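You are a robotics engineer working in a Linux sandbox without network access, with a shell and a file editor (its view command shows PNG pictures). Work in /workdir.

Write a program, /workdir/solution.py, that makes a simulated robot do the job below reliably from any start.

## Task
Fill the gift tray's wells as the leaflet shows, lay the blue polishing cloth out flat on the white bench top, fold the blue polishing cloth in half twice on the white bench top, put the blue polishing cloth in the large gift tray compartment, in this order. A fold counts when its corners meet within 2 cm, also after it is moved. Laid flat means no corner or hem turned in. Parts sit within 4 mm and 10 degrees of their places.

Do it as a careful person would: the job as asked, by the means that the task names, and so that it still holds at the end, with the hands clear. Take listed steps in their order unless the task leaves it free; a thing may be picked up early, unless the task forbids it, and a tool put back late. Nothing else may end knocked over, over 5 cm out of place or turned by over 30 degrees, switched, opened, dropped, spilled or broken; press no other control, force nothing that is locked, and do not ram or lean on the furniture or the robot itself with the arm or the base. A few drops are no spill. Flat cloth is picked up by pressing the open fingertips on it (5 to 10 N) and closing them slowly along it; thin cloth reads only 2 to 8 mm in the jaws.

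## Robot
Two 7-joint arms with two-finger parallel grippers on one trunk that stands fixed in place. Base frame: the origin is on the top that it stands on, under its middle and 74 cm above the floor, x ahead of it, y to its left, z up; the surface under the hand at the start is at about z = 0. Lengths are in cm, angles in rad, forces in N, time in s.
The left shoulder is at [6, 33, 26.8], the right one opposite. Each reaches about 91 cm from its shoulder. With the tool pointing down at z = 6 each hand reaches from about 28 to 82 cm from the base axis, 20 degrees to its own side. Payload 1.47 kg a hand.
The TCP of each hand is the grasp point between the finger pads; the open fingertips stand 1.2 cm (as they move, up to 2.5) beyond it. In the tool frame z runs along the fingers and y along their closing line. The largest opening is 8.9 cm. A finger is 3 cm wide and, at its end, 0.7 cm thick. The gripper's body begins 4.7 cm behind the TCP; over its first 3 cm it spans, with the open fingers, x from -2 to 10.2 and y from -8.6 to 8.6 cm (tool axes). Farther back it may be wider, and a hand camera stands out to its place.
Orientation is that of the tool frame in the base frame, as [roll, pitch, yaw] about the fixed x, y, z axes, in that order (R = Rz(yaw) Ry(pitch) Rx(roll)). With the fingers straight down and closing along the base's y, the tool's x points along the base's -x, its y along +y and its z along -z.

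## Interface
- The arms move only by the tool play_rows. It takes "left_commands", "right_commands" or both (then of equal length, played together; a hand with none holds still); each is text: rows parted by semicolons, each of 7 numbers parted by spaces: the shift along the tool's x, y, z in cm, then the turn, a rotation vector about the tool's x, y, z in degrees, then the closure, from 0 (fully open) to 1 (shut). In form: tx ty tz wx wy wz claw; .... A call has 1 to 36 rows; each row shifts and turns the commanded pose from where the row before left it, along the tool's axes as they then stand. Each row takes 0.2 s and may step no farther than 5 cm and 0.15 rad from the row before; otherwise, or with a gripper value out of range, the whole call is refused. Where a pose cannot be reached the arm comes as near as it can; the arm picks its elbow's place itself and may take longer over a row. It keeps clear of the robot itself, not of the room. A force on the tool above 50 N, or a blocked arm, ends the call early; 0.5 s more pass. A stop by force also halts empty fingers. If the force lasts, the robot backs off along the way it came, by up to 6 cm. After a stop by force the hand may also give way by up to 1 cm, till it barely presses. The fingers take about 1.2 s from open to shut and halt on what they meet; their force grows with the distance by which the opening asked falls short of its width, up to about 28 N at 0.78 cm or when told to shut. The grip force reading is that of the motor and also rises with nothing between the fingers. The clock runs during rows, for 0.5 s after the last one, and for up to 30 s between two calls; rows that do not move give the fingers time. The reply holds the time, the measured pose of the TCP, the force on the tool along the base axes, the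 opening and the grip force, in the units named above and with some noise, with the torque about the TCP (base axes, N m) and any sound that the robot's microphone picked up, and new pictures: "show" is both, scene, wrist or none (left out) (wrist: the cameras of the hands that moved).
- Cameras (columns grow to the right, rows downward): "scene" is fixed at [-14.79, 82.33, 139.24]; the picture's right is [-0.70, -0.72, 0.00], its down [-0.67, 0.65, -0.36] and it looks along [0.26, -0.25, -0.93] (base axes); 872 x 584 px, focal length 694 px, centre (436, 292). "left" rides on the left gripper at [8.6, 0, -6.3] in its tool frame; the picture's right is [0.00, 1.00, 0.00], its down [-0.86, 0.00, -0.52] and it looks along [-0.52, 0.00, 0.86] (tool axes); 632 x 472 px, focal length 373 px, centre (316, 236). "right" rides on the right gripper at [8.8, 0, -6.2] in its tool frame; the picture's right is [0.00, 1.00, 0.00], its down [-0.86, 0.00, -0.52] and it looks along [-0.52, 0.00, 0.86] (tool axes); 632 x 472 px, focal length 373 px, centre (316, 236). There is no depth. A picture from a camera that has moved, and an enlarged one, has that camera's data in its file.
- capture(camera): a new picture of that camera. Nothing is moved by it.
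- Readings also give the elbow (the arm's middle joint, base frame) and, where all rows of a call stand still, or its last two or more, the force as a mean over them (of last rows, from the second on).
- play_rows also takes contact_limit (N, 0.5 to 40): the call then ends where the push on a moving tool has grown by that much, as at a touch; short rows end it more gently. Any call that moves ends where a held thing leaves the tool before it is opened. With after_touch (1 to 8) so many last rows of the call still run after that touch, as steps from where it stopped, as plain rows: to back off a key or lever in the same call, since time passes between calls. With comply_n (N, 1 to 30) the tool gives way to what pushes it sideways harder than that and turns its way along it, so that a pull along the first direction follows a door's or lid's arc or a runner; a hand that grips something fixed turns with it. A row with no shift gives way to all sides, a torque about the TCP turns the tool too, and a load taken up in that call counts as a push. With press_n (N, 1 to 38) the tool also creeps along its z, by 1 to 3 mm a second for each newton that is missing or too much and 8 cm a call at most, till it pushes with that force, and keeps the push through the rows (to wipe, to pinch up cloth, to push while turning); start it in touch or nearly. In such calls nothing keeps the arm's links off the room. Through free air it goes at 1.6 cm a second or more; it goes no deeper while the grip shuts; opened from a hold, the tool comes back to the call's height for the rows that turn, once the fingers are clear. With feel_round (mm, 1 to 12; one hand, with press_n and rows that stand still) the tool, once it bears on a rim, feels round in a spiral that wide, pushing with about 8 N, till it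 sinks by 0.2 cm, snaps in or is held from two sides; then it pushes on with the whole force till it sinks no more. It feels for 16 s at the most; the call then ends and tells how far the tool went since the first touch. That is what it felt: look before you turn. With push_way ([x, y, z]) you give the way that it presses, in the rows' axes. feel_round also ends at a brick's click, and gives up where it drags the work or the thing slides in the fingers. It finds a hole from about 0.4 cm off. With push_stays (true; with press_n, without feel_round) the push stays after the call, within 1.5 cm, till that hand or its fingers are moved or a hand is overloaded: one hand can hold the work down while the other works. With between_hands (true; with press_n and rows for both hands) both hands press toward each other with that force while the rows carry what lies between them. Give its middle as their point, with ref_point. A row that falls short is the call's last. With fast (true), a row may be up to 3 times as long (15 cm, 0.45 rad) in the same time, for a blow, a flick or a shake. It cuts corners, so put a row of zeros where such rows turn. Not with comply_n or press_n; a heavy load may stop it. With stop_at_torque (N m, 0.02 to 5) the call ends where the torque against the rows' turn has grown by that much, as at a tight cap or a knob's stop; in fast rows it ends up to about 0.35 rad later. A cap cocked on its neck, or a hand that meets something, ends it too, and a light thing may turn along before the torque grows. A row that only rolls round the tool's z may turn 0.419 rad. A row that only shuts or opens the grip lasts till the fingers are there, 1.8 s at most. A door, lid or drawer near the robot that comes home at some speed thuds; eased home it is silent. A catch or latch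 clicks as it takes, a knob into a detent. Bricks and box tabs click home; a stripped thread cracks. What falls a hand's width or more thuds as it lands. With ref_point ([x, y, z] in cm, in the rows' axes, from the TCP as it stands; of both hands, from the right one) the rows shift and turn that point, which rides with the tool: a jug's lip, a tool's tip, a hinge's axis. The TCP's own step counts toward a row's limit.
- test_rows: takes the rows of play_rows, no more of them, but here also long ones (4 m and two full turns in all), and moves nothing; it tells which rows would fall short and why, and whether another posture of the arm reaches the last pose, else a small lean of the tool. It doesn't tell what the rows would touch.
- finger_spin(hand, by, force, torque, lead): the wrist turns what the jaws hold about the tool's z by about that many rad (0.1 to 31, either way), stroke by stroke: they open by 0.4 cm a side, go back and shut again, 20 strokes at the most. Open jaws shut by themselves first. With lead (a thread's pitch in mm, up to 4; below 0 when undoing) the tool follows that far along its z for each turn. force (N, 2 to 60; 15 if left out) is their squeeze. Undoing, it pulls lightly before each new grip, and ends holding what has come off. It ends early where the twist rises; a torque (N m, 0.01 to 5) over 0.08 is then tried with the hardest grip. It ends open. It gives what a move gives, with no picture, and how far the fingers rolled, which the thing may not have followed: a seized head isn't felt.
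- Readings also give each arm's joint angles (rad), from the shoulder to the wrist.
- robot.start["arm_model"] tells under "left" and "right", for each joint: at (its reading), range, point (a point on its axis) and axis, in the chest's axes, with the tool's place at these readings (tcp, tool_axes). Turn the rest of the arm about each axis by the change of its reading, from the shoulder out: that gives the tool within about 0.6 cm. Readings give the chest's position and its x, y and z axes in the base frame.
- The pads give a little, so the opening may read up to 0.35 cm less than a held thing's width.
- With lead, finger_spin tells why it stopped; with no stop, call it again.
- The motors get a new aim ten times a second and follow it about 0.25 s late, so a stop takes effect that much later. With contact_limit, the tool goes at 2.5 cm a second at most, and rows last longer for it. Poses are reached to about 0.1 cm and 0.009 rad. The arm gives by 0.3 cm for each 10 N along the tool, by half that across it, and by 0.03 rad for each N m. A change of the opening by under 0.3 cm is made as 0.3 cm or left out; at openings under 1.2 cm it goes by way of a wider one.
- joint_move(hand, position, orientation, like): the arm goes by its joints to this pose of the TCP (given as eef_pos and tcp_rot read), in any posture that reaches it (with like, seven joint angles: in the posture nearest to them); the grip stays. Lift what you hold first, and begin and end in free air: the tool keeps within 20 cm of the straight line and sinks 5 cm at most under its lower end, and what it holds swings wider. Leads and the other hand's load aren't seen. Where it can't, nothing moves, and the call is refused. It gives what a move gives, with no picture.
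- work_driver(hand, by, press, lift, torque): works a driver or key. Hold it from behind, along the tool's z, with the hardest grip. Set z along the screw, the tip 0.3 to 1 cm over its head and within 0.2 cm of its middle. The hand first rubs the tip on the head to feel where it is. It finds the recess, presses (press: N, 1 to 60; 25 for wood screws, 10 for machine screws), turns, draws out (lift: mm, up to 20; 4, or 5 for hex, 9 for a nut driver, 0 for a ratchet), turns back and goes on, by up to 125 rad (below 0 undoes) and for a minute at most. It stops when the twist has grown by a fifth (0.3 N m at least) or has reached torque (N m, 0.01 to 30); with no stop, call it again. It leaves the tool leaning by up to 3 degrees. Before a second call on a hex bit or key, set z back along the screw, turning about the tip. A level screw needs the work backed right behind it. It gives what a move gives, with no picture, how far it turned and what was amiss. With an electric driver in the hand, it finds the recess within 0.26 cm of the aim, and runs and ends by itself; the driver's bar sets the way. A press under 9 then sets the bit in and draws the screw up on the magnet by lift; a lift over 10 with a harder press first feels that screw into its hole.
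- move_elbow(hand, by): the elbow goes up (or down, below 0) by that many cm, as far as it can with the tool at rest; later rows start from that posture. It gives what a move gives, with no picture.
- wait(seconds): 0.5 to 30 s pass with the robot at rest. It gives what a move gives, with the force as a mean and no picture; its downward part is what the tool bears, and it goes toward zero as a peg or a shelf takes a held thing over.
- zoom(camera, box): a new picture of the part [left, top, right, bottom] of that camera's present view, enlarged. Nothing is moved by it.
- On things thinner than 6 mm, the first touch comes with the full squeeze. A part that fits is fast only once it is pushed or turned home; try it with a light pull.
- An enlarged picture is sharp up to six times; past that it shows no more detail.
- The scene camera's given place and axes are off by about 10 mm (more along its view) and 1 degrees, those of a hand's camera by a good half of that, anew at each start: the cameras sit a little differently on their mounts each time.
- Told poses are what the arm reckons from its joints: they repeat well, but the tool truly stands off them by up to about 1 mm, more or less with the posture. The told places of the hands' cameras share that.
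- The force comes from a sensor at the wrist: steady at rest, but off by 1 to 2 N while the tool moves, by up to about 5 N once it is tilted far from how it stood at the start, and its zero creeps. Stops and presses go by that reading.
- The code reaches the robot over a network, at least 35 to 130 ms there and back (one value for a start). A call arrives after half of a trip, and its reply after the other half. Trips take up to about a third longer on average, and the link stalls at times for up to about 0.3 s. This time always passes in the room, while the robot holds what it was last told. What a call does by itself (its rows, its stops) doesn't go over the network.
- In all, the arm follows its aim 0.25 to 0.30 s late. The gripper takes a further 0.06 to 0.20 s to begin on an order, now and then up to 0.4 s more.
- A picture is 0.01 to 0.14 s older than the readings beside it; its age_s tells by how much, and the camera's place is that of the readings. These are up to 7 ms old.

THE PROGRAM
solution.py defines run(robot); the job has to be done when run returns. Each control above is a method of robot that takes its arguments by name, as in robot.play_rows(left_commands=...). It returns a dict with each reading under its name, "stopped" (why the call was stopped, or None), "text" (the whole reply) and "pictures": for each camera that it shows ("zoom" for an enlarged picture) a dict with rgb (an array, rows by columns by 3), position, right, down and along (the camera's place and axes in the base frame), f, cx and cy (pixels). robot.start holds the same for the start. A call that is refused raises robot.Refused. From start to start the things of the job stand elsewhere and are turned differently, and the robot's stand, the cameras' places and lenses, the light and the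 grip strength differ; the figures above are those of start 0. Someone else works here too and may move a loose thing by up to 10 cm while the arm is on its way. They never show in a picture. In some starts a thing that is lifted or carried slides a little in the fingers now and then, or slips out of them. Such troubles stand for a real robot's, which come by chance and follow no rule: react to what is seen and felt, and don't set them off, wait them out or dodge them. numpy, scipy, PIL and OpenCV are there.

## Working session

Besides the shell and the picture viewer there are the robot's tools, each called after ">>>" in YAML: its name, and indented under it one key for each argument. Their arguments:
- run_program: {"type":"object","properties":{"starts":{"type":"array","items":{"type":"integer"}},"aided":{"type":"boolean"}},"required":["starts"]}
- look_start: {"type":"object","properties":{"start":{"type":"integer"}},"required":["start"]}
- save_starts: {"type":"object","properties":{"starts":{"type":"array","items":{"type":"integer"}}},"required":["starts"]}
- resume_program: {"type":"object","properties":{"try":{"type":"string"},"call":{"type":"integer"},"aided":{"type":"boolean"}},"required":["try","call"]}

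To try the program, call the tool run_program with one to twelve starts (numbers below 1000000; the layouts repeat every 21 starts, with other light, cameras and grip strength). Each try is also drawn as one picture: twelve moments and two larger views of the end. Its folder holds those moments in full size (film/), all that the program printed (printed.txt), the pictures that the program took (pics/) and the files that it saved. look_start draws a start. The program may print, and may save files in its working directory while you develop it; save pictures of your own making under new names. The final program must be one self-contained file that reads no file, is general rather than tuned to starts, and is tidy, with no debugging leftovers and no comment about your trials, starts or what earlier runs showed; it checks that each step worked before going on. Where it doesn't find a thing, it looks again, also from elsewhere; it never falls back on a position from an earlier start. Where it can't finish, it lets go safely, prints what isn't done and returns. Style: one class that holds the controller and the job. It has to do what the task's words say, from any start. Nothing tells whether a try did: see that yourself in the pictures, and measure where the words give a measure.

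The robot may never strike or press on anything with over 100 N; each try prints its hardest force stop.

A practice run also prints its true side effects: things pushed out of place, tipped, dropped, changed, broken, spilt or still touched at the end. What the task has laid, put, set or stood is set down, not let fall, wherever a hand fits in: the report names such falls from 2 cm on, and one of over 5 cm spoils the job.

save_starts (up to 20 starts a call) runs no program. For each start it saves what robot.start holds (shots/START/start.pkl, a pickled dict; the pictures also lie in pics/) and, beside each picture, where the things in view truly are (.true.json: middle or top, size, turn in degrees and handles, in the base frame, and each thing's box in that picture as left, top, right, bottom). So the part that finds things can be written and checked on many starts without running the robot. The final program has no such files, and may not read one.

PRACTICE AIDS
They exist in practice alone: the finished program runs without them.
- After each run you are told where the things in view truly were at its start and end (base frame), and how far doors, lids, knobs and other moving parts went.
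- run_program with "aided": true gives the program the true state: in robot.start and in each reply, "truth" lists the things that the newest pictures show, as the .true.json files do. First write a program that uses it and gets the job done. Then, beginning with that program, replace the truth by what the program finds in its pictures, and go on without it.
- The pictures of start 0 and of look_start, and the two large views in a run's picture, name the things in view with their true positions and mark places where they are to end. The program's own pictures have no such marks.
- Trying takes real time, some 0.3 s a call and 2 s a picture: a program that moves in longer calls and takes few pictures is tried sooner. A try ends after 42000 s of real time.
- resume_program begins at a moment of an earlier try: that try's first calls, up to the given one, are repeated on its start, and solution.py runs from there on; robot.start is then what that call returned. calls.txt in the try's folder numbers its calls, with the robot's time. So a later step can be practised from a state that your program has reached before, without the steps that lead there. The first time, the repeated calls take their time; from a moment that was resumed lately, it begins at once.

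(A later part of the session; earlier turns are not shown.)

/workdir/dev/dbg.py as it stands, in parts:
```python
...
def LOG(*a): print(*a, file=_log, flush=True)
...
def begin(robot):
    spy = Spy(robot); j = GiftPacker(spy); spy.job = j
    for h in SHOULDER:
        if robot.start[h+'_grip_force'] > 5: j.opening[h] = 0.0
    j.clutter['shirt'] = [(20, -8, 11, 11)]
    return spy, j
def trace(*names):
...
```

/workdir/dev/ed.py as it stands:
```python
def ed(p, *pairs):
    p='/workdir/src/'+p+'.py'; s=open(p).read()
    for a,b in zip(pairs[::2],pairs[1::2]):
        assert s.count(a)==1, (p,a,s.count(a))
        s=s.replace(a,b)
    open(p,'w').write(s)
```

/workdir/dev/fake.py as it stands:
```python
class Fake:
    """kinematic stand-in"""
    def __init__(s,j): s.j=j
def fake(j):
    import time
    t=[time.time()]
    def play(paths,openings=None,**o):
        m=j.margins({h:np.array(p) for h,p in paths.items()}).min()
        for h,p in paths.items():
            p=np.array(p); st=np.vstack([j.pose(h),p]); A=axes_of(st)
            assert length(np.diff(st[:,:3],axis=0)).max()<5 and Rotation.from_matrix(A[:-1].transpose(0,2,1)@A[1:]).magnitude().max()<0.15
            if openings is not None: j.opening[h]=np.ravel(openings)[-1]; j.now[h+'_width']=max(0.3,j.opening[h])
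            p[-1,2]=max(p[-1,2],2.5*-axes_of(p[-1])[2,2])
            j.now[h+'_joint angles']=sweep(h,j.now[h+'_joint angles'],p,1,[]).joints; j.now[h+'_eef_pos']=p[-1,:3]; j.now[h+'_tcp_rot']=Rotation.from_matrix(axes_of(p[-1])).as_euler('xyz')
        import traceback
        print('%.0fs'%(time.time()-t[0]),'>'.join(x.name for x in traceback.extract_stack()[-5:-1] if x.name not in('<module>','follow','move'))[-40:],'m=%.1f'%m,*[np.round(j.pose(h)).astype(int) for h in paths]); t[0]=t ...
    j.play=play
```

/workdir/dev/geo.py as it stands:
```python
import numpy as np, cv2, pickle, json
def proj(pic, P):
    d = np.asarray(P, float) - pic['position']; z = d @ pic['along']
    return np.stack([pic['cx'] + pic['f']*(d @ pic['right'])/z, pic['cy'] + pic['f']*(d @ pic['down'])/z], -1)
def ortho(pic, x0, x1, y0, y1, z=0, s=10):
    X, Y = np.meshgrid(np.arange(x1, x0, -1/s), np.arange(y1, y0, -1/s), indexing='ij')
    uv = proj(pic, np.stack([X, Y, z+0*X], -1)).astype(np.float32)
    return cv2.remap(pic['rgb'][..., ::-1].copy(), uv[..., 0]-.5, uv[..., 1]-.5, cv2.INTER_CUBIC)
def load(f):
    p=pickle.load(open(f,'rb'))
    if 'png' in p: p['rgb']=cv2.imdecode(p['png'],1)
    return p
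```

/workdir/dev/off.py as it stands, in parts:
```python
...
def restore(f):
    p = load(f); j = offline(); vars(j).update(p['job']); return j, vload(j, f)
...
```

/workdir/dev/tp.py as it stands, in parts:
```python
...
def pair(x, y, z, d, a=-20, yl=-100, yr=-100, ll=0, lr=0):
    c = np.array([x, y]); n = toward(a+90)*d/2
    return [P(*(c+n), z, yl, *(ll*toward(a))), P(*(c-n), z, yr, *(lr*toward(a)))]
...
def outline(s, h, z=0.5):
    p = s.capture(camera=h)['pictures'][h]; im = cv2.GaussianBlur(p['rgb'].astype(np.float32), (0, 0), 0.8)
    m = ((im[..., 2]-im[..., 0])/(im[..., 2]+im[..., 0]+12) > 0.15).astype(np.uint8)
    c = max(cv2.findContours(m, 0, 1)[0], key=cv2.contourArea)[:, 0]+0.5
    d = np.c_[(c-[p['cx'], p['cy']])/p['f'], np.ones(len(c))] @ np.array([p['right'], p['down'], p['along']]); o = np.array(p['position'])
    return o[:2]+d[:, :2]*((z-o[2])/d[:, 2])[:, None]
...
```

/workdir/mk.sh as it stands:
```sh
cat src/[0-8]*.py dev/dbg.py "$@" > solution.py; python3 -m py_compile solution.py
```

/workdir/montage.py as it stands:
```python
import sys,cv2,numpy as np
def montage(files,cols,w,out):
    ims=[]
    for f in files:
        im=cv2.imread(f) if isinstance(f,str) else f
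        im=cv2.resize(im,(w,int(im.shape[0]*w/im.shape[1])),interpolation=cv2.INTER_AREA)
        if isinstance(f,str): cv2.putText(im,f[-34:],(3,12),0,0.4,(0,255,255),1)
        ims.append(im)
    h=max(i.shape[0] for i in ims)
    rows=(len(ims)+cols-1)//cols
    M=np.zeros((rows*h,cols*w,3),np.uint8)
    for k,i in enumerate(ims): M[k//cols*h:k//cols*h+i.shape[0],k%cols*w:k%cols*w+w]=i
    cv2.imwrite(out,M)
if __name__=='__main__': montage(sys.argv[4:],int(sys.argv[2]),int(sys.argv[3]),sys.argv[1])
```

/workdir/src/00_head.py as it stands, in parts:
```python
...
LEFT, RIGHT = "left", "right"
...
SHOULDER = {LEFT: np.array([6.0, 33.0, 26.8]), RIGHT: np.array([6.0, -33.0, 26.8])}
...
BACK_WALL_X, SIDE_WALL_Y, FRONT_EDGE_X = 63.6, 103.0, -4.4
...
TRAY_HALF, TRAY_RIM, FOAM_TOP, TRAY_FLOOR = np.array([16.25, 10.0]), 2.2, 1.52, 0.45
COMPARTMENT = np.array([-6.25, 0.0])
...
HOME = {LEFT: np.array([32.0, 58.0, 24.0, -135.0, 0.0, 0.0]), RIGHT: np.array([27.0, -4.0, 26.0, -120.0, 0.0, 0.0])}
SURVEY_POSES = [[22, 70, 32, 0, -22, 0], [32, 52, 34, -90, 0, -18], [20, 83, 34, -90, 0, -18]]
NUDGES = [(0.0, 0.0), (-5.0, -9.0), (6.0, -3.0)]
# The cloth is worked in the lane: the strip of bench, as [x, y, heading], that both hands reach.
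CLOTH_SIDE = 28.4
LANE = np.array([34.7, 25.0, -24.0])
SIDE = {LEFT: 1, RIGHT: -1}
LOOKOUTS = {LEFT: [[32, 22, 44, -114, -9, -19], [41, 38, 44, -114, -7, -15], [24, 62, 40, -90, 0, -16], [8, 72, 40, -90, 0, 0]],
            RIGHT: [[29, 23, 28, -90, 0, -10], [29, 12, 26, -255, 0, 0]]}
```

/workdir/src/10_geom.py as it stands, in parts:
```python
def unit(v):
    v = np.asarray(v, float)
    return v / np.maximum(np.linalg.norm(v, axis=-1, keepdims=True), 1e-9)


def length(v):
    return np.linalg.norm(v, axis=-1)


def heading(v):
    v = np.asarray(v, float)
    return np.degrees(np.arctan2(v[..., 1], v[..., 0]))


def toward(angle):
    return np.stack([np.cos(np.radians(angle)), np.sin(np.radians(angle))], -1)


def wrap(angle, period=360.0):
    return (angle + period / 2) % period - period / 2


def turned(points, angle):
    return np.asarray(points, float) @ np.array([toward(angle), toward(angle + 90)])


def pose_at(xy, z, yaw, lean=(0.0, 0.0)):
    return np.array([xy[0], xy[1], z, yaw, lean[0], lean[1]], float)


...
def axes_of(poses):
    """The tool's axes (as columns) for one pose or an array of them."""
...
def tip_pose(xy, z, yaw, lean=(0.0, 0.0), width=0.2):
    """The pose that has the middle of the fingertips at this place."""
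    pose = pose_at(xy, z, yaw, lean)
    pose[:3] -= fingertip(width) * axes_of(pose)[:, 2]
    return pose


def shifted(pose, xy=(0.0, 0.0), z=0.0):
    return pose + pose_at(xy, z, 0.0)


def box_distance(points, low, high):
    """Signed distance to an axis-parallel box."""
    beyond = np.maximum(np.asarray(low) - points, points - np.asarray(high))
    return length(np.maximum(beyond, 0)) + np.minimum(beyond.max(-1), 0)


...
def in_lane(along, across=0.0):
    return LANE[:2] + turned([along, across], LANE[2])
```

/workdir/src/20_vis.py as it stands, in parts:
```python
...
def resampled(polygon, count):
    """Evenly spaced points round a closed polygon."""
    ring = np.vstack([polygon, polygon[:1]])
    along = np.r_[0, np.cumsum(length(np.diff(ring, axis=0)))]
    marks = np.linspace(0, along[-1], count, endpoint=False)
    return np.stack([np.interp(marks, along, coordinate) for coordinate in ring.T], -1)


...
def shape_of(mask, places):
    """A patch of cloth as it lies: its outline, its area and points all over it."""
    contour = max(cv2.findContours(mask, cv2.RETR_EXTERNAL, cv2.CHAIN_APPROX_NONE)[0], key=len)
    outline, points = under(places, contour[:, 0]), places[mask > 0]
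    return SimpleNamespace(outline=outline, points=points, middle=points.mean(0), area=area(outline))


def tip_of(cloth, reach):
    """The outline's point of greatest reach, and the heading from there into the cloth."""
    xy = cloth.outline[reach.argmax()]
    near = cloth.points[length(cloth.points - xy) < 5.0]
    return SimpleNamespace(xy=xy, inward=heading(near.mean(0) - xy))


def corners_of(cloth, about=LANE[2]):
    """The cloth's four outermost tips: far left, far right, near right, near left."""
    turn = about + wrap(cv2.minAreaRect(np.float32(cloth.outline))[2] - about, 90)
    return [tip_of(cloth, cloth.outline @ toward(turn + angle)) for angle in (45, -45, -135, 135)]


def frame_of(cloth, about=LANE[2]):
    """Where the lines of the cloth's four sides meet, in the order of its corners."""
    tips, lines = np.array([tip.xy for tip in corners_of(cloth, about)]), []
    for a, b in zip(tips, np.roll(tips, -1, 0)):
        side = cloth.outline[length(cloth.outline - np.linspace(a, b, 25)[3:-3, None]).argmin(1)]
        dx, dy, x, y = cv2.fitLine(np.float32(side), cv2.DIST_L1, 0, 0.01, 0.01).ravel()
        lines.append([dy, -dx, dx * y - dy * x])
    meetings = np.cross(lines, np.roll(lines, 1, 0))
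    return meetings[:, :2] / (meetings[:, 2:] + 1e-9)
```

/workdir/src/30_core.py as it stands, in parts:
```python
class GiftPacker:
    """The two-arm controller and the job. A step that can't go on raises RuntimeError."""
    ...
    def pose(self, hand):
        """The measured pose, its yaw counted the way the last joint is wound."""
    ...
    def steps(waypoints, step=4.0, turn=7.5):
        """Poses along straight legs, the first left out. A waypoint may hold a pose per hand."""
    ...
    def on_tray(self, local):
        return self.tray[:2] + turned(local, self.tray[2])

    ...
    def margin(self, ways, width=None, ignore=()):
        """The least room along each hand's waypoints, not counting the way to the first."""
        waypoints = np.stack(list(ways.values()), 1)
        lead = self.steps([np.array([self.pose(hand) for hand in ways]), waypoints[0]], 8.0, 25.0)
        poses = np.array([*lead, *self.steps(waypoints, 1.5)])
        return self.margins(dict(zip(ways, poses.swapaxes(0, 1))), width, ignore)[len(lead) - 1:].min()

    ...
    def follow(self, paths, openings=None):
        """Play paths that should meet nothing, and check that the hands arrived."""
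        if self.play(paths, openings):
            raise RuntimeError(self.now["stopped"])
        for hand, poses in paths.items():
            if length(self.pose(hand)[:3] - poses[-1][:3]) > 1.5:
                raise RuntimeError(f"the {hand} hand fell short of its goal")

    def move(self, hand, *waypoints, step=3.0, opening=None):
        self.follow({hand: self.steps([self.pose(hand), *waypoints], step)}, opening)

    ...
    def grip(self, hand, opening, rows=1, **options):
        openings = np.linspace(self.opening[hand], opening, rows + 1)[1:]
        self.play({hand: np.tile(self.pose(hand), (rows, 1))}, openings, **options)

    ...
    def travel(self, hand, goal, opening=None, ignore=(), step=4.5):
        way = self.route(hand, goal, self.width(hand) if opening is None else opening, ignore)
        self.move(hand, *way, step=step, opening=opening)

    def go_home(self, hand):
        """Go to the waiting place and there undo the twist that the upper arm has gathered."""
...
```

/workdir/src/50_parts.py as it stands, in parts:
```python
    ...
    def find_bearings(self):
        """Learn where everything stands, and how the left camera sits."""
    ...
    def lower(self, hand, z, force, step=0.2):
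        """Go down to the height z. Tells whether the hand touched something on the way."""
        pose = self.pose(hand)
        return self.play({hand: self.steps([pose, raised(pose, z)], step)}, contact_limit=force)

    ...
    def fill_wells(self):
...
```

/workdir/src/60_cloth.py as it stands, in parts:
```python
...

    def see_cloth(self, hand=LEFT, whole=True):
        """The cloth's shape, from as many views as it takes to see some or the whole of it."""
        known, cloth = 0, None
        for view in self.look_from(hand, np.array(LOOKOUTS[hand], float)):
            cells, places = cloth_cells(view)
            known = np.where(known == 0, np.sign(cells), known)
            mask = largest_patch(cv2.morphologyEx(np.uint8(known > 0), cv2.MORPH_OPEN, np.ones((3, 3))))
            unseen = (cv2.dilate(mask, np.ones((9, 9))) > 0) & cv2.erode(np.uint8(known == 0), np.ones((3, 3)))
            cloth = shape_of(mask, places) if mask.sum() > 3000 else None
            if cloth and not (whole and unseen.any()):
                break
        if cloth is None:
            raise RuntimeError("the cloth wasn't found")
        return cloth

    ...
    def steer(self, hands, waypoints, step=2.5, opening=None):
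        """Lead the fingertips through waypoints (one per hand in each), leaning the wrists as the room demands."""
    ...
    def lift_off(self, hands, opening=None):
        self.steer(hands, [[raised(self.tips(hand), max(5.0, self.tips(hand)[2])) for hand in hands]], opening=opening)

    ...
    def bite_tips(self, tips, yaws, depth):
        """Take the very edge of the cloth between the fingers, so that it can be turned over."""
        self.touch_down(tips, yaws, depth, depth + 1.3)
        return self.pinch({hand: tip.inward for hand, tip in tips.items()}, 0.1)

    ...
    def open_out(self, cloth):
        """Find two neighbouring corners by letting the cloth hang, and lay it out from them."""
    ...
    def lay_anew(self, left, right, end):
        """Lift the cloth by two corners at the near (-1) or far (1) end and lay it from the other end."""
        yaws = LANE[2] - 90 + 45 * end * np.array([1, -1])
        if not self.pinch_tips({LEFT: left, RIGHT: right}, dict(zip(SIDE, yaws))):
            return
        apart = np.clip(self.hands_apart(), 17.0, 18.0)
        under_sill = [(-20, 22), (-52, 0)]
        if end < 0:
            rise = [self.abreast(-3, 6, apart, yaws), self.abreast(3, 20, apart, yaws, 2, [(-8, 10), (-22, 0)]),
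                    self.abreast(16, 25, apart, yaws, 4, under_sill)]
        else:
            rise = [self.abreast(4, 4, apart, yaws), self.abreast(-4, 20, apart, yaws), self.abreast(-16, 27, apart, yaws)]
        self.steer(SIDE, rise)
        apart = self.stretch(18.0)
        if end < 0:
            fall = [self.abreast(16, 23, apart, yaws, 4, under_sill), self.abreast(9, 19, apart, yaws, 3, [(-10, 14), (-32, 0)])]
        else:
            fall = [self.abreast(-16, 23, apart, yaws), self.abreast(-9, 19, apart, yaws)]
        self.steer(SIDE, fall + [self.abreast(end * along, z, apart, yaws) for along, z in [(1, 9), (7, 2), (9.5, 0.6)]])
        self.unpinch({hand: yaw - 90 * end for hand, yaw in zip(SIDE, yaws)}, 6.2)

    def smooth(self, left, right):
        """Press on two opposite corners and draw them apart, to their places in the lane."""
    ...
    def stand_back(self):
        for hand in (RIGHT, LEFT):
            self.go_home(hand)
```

View /workdir/tmp/a.png

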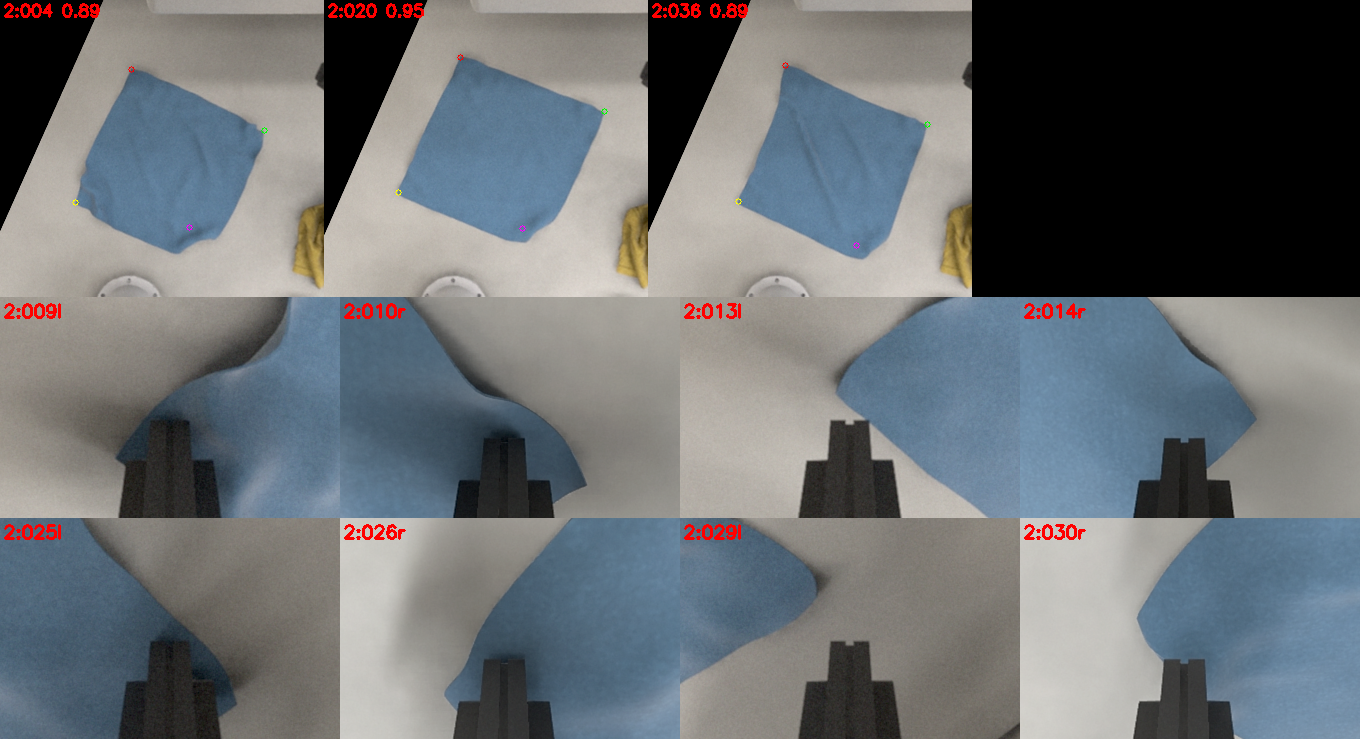

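```bash
cd /workdir && cat > tmp/q3.py <<'EOF'
exec(open('/workdir/dev/off.py').read())
import json
for n in range(21):
    T=[]
    for f in glob.glob(f'/workdir/shots/{n}/**/*.true.json',recursive=True):
        d=json.load(open(f)); T+= d if isinstance(d,list) else d.get('things',[])
    t=[x for x in T if x['name']=='gift tray'][0]; c=[x for x in T if 'compartment' in x['name']][0]; sh=[x for x in T if 'shirt' in x['name']][0]
    k=lambda t:np.array(t.get('centre',t.get('middle',t.get('top'))))[:2]
    a=heading(k(t)-k(c)); loc=turned(np.array([6,33])-k(t),-a)
    print(n,k(t),round(a),'gap %.1f'%(box_distance(loc,-TRAY_HALF,TRAY_HALF)-6.3),'corner',k(t)+turned(-TRAY_HALF,a),k(sh))
print(c)
EOF
python3 tmp/q3.py
```

```text
0 [23.1 80.3] 2 gap 30.5 corner [ 7.18 69.79] [19.9 -7.1]
1 [14.2 76. ] 1 gap 26.6 corner [-1.89 65.74] [19.9 -7.1]
2 [16.7 78.7] 0 gap 29.4 corner [ 0.45 68.7 ] [19.9 -7.1]
3 [24.7 80.4] -2 gap 31.7 corner [ 8.14 70.93] [19.9 -7.1]
4 [17.  79.8] 5 gap 29.5 corner [ 1.59 68.55] [19.9 -7.1]
5 [13.6 73.7] -6 gap 25.0 corner [-3.67 65.59] [19.9 -7.1]
6 [14.4 67.2] 12 gap 15.4 corner [ 0.59 54.03] [19.9 -7.1]
7 [20.7 79.8] 1 gap 30.3 corner [ 4.61 69.54] [19.9 -7.1]
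8 [14.2 80.4] -5 gap 31.6 corner [-2.8  71.74] [19.9 -7.1]
9 [15. 74.] 15 gap 21.2 corner [ 1.88 60.15] [19.9 -7.1]
10 [24.9 80.3] 1 gap 30.8 corner [ 8.81 70.04] [19.9 -7.1]
11 [15.  78.2] -2 gap 29.2 corner [-1.56 68.72] [19.9 -7.1]
12 [14.8 70.1] 1 gap 20.7 corner [-1.29 59.84] [19.9 -7.1]
13 [22.8 80.4] -5 gap 32.3 corner [ 5.8  71.74] [19.9 -7.1]
14 [14.9 71.1] -2 gap 22.1 corner [-1.66 61.63] [19.9 -7.1]
15 [16.4 70.4] 3 gap 20.6 corner [ 0.64 59.64] [19.9 -7.1]
16 [16.3 73. ] -3 gap 24.1 corner [-0.41 63.78] [19.9 -7.1]
17 [15.7 77. ] -3 gap 28.1 corner [-1.01 67.8 ] [19.9 -7.1]
18 [14.7 68.6] 9 gap 17.5 corner [ 0.25 56.14] [19.9 -7.1]Traceback (most recent call last):
  File "/workdir/tmp/q3.py", line 7, in <module>
    t=[x for x in T if x['name']=='gift tray'][0]; c=[x for x in T if 'compartment' in x['name']][0]; sh=[x for x in T if 'shirt' in x['name']][0]
                                                                                                         ~~~~~~~~~~~~~~~~~~~~~~~~~~~~~~~~~~~~~~^^^
IndexError: list index out of range
```

View /workdir/start0/pics/000_scene.png

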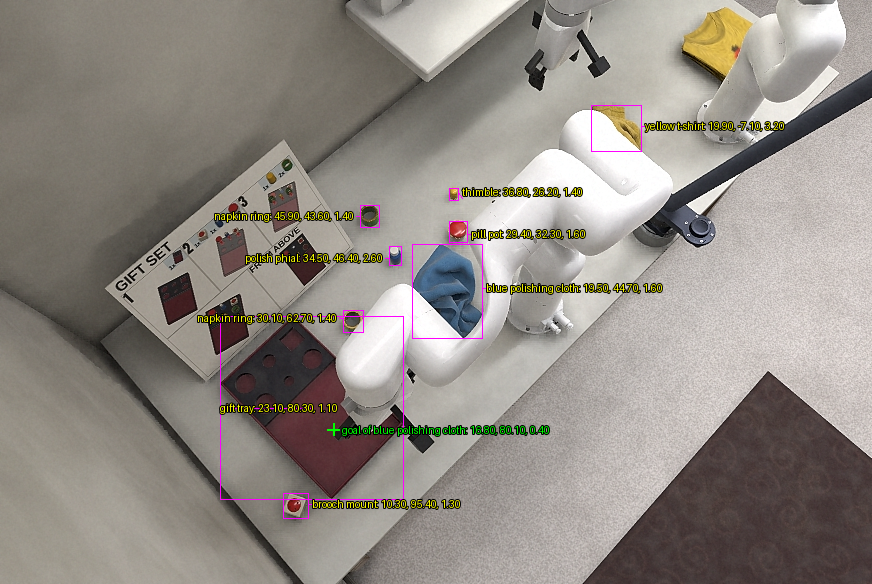

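```bash
cd /workdir && python3 - <<'EOF'
exec(open('dev/ed.py').read())
ed('20_vis','''    """The outline's point of greatest reach, and the heading from there into the cloth."""
    xy = cloth.outline[reach.argmax()]
    near = cloth.points[length(cloth.points - xy) < 5.0]
    return SimpleNamespace(xy=xy, inward=heading(near.mean(0) - xy))
''','''    """The outline's point of greatest reach, the heading from there into the cloth, and its angle there."""
    xy = cloth.outline[reach.argmax()]
    distances = length(cloth.points - xy)
    angle = 360 * cloth.area * np.mean(distances < 2.5) / (np.pi * 2.5 ** 2)
    return SimpleNamespace(xy=xy, inward=heading(cloth.points[distances < 5.0].mean(0) - xy), angle=angle)
''','''    """Where the lines of the cloth's four sides meet, in the order of its corners."""''','''    """The quadrilateral along the cloth's four sides, and how far the outline strays from it."""''',
'''    return meetings[:, :2] / (meetings[:, 2:] + 1e-9)
''','''    corners = meetings[:, :2] / (meetings[:, 2:] + 1e-9)
    gaps = length(cloth.outline - np.vstack([corners, resampled(corners, 200)])[:, None])
    return SimpleNamespace(corners=corners, middle=corners.mean(0), sides=length(corners - np.roll(corners, -1, 0)),
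                           heading=heading([1, 1, -1, -1] @ corners), skew=np.ptp(length(corners[:2] - corners[2:])),
                           stray=max(gaps.min(0).max(), gaps.min(1).max()))
''')
ed('60_cloth','''    def see_cloth(self, hand=LEFT, whole=True):''','''    def see_cloth(self, hand=LEFT, whole=True, first=()):''','np.array(LOOKOUTS[hand], float)','np.array([*first, *LOOKOUTS[hand]], float)',
'[(1, 9), (7, 2), (9.5, 0.6)]','[(2, 9), (9, 3.2), (11.5, 2.6), (9.5, 0.6)]')
EOF
cat >> src/60_cloth.py <<'EOF'

    def spread_cloth(self):
        """Work the cloth until it lies flat in the lane, and give its shape."""
        end, strokes = -1, 0
        for _ in range(16):
            self.stand_back()
            cloth = self.see_cloth()
            frame, corners = frame_of(cloth), corners_of(cloth)
            sharp = max(tip.angle for tip in corners) < 108
            if sharp and frame.stray < 1.4 and frame.skew < 1.5 and frame.sides.min() > CLOTH_SIDE - 0.6 and length(frame.middle - LANE[:2]) < 2.5:
                return cloth
            left, right = corners[:2] if end > 0 else corners[:1:-1]
            if sharp and cloth.area > 0.92 * CLOTH_SIDE ** 2 and strokes < 2:
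                self.smooth(*min(corners[::2], corners[::-2], key=lambda pair: length(pair[0].xy - pair[1].xy)))
                strokes += 1
            elif cloth.area > 0.5 * CLOTH_SIDE ** 2 and length(left.xy - right.xy) > 18:
                self.lay_anew(left, right, end)
                end, strokes = -end, 0
            else:
                self.open_out(cloth)
                end, strokes = -1, 0
        raise RuntimeError("the cloth couldn't be laid flat")
EOF
cat > src/70_fold.py <<'EOF'

    # ------------------------------------------------------------------ folding the cloth

    def fold(self, tips, yaws, depth, middle, way, arc):
        """Take the cloth at these tips and lay it over, along the way, to their mirror places.

        The arc gives the share of the way, the height and the lean at each waypoint.
        """
        if not self.bite_tips(tips, yaws, depth):
            return False
        arcs, outwards = [], {}
        for hand, tip in tips.items():
            start, turn = self.tips(hand), 2 * wrap(way - tip.inward)
            change = pose_at(2 * ((middle - start[:2]) @ toward(way)) * toward(way), 0, turn)
            arcs.append([pose_at(start, z, start[3], lean) + share * change for share, z, lean in arc])
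            outwards[hand] = toward(tip.inward + turn)
        self.steer(tips, np.swapaxes(arcs, 0, 1), 1.8)
        self.lay_edge(outwards)
        return True

    def lay_edge(self, outwards):
        """Let go while moving outward, so that the hind finger strokes the edge down."""
        shares = np.linspace(0, 1, 9)
        self.play({hand: [shifted(self.pose(hand), 3.5 * share * way) for share in shares] for hand, way in outwards.items()},
                  np.minimum(6 * shares, 1.8))
        self.lift_off(outwards)

    def fold_away(self, cloth):
        """Lay the two near corners on the far ones."""
        arc = [(0.06, 2.2, (0, 0)), (0.26, 6, (0, 0)), (0.5, 7.5, (-7, 3)), (0.78, 5, (-10, 4)), (1, 2.2, (-7, 3)), (1, 0.9, (-2, 0))]
        for depth in (3.0, 3.3, 3.6, 3.3):
            frame = frame_of(cloth)
            tips = {hand: SimpleNamespace(xy=tip.xy, inward=frame.heading - 45 * SIDE[hand]) for hand, tip in zip(SIDE, corners_of(cloth)[:1:-1])}
            if self.fold(tips, {hand: tip.inward - 90 for hand, tip in tips.items()}, depth, frame.middle, frame.heading, arc):
                return
            cloth = self.spread_cloth()
        raise RuntimeError("the cloth's corners couldn't be taken")

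    def fold_across(self):
        """Lay the doubled cloth's left edge on its right edge."""
        arc = [(0.05, 2, (-13, 0)), (0.26, 6.5, (-24, -9)), (0.5, 8, (-19, -20)), (0.78, 6, (-12, -27)), (1, 3, (-14, -32)), (1, 1.6, (-14, -32))]
        for depth in (3.4, 3.8, 3.8):
            self.stand_back()
            frame = frame_of(self.see_cloth())
            self.travel(RIGHT, PARKED)
            edge = SimpleNamespace(xy=frame.corners[0] + 5.5 * unit(frame.corners[3] - frame.corners[0]), inward=frame.heading - 90)
            if self.fold({LEFT: edge}, {LEFT: edge.inward - 90}, depth, frame.middle, edge.inward, arc):
                return
        raise RuntimeError("the cloth's edge couldn't be taken")

    # ------------------------------------------------------------------ stowing the cloth

    def slide(self, *places):
        """Press on the folded cloth and slide it through places of [x, y, heading of its back]."""
        def pressing(x, y, back):
            lean = np.interp(length([x, y] - SHOULDER[LEFT][:2]), [15, 28], [25, 0])
            return tip_pose((x, y), 0.3 + 1.5 * np.sin(np.radians(lean)), back - 270, lean * toward(back - 90), 5.0)

        flat = self.steps([pose_at(place, 0, place[2]) for place in [*places[:1] * 3, *places]], 2.0, 5.0)
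        path = np.array([pressing(*pose[[0, 1, 3]]) for pose in flat])
        if self.margin({LEFT: path}, 5.0) < -0.7:
            raise RuntimeError("no room to slide the cloth")
        self.travel(LEFT, shifted(path[0], z=2.5), 5.0)
        self.lower(LEFT, path[0][2] - 0.6, 3, 0.25)
        self.play({LEFT: shifted(path, z=self.pose(LEFT)[2] - path[0][2])}, press_n=4)
        self.lift_off([LEFT])

    def see_pack(self, xy, about):
        """The frame of the folded cloth that lies about there."""
        return frame_of(self.see_cloth(first=[pose_at(xy, 22, -90, (0, 18))]), about)

    def slide_to_edge(self):
        """Slide the folded cloth between the arm's foot and the tray, till its back overhangs the bench."""
        self.go_home(LEFT)
        frame = frame_of(self.see_cloth())
        foot = SHOULDER[LEFT][1] + 6.3
        y = min(foot + 11.0, (foot + min(self.on_tray([-16.25, -10.0])[1], self.on_tray([-5.0, -10.0])[1])) / 2)
        self.slide([*frame.middle, frame.heading + 90], [34.0, 35.0, 130.0], [24.0, y, 180.0])
        frame = self.see_pack((24.0, y), 0)
        for _ in range(3):
            back = frame.corners[2:].mean(0)
            short = back[0] - FRONT_EDGE_X + OVERHANG
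            if abs(short) < 0.6:
                return back
            self.slide([*frame.middle, frame.heading + 180], [frame.middle[0] - short, y, 180.0])
            frame = self.see_pack((-3.0, y + 2), 0)
        raise RuntimeError("the cloth couldn't be slid to the edge")

    def take_by_back(self, back):
        """Grip the overhanging cloth by its faces, and lift it till it hangs."""
        def beside(out, z, lean):
            return tip_pose((FRONT_EDGE_X - out, back[1]), z, -90, (-lean, 0))

        self.travel(LEFT, beside(7.5, 8, 60), 5.0)
        self.move(LEFT, beside(7.5, 1.0, 78))
        self.play({LEFT: self.steps([self.pose(LEFT), beside(0.7, 0.1, 78)], 1.0)}, contact_limit=4)
        self.grip(LEFT, 0.0, 6)
        self.grip(LEFT, 0.0, 2)
        self.move(LEFT, beside(-1, 6, 55), tip_pose((-1, back[1] + 3), 14, -90, (-20, 10)), pose_at((0, 62), 21, -90), step=2.5)

    def lay_in_tray(self):
        """Lower the hanging cloth into the compartment, drawing its back toward the tray's end."""
        middle, out = self.on_tray(COMPARTMENT), toward(self.tray[2] + 180)
        way = [tip_pose(middle + along * out, z, self.tray[2] - 90, lean * out)
               for along, z, lean in [(-6, 17.5, 0), (-7, 12, 0), (-2.5, 9, 15), (1.5, 5, 32), (4.5, 1.6, 45)]]
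        self.move(LEFT, way[0])
        self.move(LEFT, *way[1:], step=1.5)
        freed = way[-1] + np.r_[0.9 * axes_of(way[-1])[:, 1], 0, 0, 0]
        self.follow({LEFT: self.steps([way[-1], way[-1], freed, freed, shifted(freed, 3.5 * out, 1.5), shifted(freed, 4.5 * out, 5.5)], 0.7)}, 1.8)
EOF
python3 - <<'EOF'
exec(open('/workdir/dev/ed.py').read())
ed('00_head','SURVEY_POSES =','PARKED = np.array([30.0, -30.0, 24.0, -150.0, 0.0, 0.0])\nSURVEY_POSES =','CLOTH_SIDE = 28.4','CLOTH_SIDE, OVERHANG = 28.4, 3.4')
EOF
cat > tmp/f1.py <<'EOF'
exec(open('/workdir/dev/off.py').read()); exec(open('/workdir/dev/fake.py').read())
j,v=restore('/workdir/runs/056_start2/c046.pkl'); fake(j)
def sq(c,a,w,h):
    X=np.dstack(np.meshgrid(np.arange(-20,70,.12),np.arange(-10,90,.12))); m=np.uint8((abs(turned(X-c,-a))<[w/2,h/2]).all(-1)); return shape_of(m,X)
j.go_home=lambda h:j.travel(h,HOME[h]); j.rest=lambda *a:0
j.stand_back(); j.fold_away(sq(LANE[:2],-24,28.4,28.4))
Q=[sq(in_lane(7),-24,14.4,28.4),sq(in_lane(7,-7),-24,14.4,14.4),sq([24,50],0,14.4,14.4),sq([-0.6,50],0,14.4,14.4)]
def see(hand=LEFT,whole=True,first=()):
    j.travel(hand,np.array([*first,*LOOKOUTS[hand]][0],float)); return Q.pop(0)
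j.see_cloth=see
j.fold_across(); b=j.slide_to_edge(); j.take_by_back(b); j.lay_in_tray()
EOF
python3 tmp/f1.py
```

```text
0s <lambda>>travel m=8.6 [  27   -4   26 -120    0    0]
0s <lambda>>travel m=3.2 [  32   58   24 -135    0    0]
0s touch_down>travel m=1.4 [  28   43    7 -159    0    0]
0s touch_down>travel m=0.9 [ 17  18   7 -69   0   0]
0s fold_away>fold>bite_tips>touch_down m=0.9 [  28   43    4 -159    0    0] [ 17  18   4 -69   0   0]
0s fold_away>fold>bite_tips>touch_down m=0.9 [  28   43    3 -159    0    0] [ 17  18   2 -69   0   0]
0s fold>bite_tips>pinch>work_jaws m=0.9 [  29   41    3 -159    0    0] [ 19  19   2 -69   0   0]
0s fold_away>fold>steer m=0.7 [ 50  31   3 -69  -2   0] [  41    9    3 -159   -2    0]
0s fold_away>fold>lay_edge m=0.8 [ 54  32   3 -69  -2   0] [  42    6    3 -159   -2    0]
0s lay_edge>lift_off>steer m=0.6 [ 54  33   8 -69   0   6] [  42    5    7 -159  -13  -17]
0s <lambda>>travel m=2.8 [  27   -4   26 -120    0    0]
0s <lambda>>travel m=1.5 [  32   58   24 -135    0    0]
0s see>travel m=1.5 [  32   22   44 -114   -9  -19]
0s fold_across>travel m=4.7 [  30  -30   24 -150    0    0]
0s touch_down>travel m=3.1 [  47   34    7 -204  -22    4]
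0s fold_across>fold>bite_tips>touch_down m=1.7 [  48   33    4 -204    0    0]
0s fold_across>fold>bite_tips>touch_down m=2.0 [  48   33    3 -204    0    0]
0s fold>bite_tips>pinch>work_jaws m=2.1 [  47   31    3 -204    0    0]
0s fold_across>fold>steer m=1.1 [  38   10    4 -204  -14  -32]
0s fold_across>fold>lay_edge m=3.4 [  36    7    4 -204  -14  -32]
0s lay_edge>lift_off>steer m=3.9 [  36    7    7 -204  -14  -32]
0s <lambda>>travel m=3.6 [  32   58   24 -135    0    0]
0s see>travel m=5.7 [  32   22   44 -114   -9  -19]
0s slide>travel m=0.7 [  38   16    5 -204    0    0]
0s slide_to_edge>slide>lower m=0.9 [  38   16    2 -204    0    0]
0s slide_to_edge>slide m=2.3 [ 24  51   3 -90   0   6]
0s slide>lift_off>steer m=2.4 [ 24  51   8 -90   0   6]
0s see>travel m=3.6 [ 24  50  22 -90   0  18]
0s slide>travel m=2.4 [ 24  50   5 -90   0   6]
0s slide_to_edge>slide>lower m=2.3 [ 24  50   2 -90   0   6]
0s slide_to_edge>slide m=2.1 [ -1  51   3 -90   0  18]
0s slide>lift_off>steer m=2.7 [ -1  51   7 -90   0  18]
0s see>travel m=3.7 [ -3  52  22 -90   0  18]
0s take_by_back>travel m=4.3 [-14  50   9 -90 -60   0]
0s take_by_back m=8.7 [-14  50   2 -90 -78   0]
0s take_by_back m=8.8 [ -8  50   1 -90 -78   0]
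0s take_by_back>grip m=9.0 [ -8  50   1 -90 -78   0]
0s take_by_back>grip m=9.0 [ -8  50   1 -90 -78   0]
0s take_by_back m=4.5 [  0  62  21 -90   0   0]
0s lay_in_tray m=6.9 [ 17  79  20 -90   0   0]
0s lay_in_tray m=-1.1 [  4  79   3 -90 -45   0]
0s lay_in_tray m=-1.1 [  0  79  10 -90 -45   0]
```

```bash
cd /workdir && cat >> dev/dbg.py <<'EOF'
def watch(*names):
    play = GiftPacker.play
    def g(j, paths, *a, **k):
        r = play(j, paths, *a, **k); st = [x.name for x in _tb.extract_stack()]
        if any(all(p in st for p in n.split('>')) for n in names) and 'travel' not in st and 'touch_down' not in st:
            for h in paths: j.robot.capture(camera=h)
            j.robot.cloth()
        return r
    g.__code__ = g.__code__.replace(co_name='g'); GiftPacker.play = g
_fo = frame_of
def frame_of(cloth, *a):
    f = _fo(cloth, *a); LOG('FRAME area %.2f' % (cloth.area/28.4**2), 'mid', f.middle, 'h %.0f' % f.heading, 'sides', f.sides, 'skew %.1f stray %.1f' % (f.skew, f.stray), 'ang', [round(t.angle) for t in corners_of(cloth, *a)]); return f
EOF
cat > dev/e29.py <<'EOF'
@guarded
def run(robot):
    s, j = begin(robot); j.clutter = {}
    trace('pick_up', 'insert', 'stretch', 'pinch'); watch('fold', 'take_by_back', 'lay_in_tray', 'lay_anew>unpinch>lift_off')
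    j.find_bearings(); j.fill_wells(); j.go_home(LEFT); j.clutter.pop('cloth')
    LOG('FILLED', j.filled)
    j.fold_away(j.spread_cloth()); j.fold_across(); j.take_by_back(j.slide_to_edge()); j.lay_in_tray()
    j.see_pack(j.on_tray(COMPARTMENT), j.tray[2])
EOF
sh mk.sh dev/e29.py
```

```text
(no output)
```

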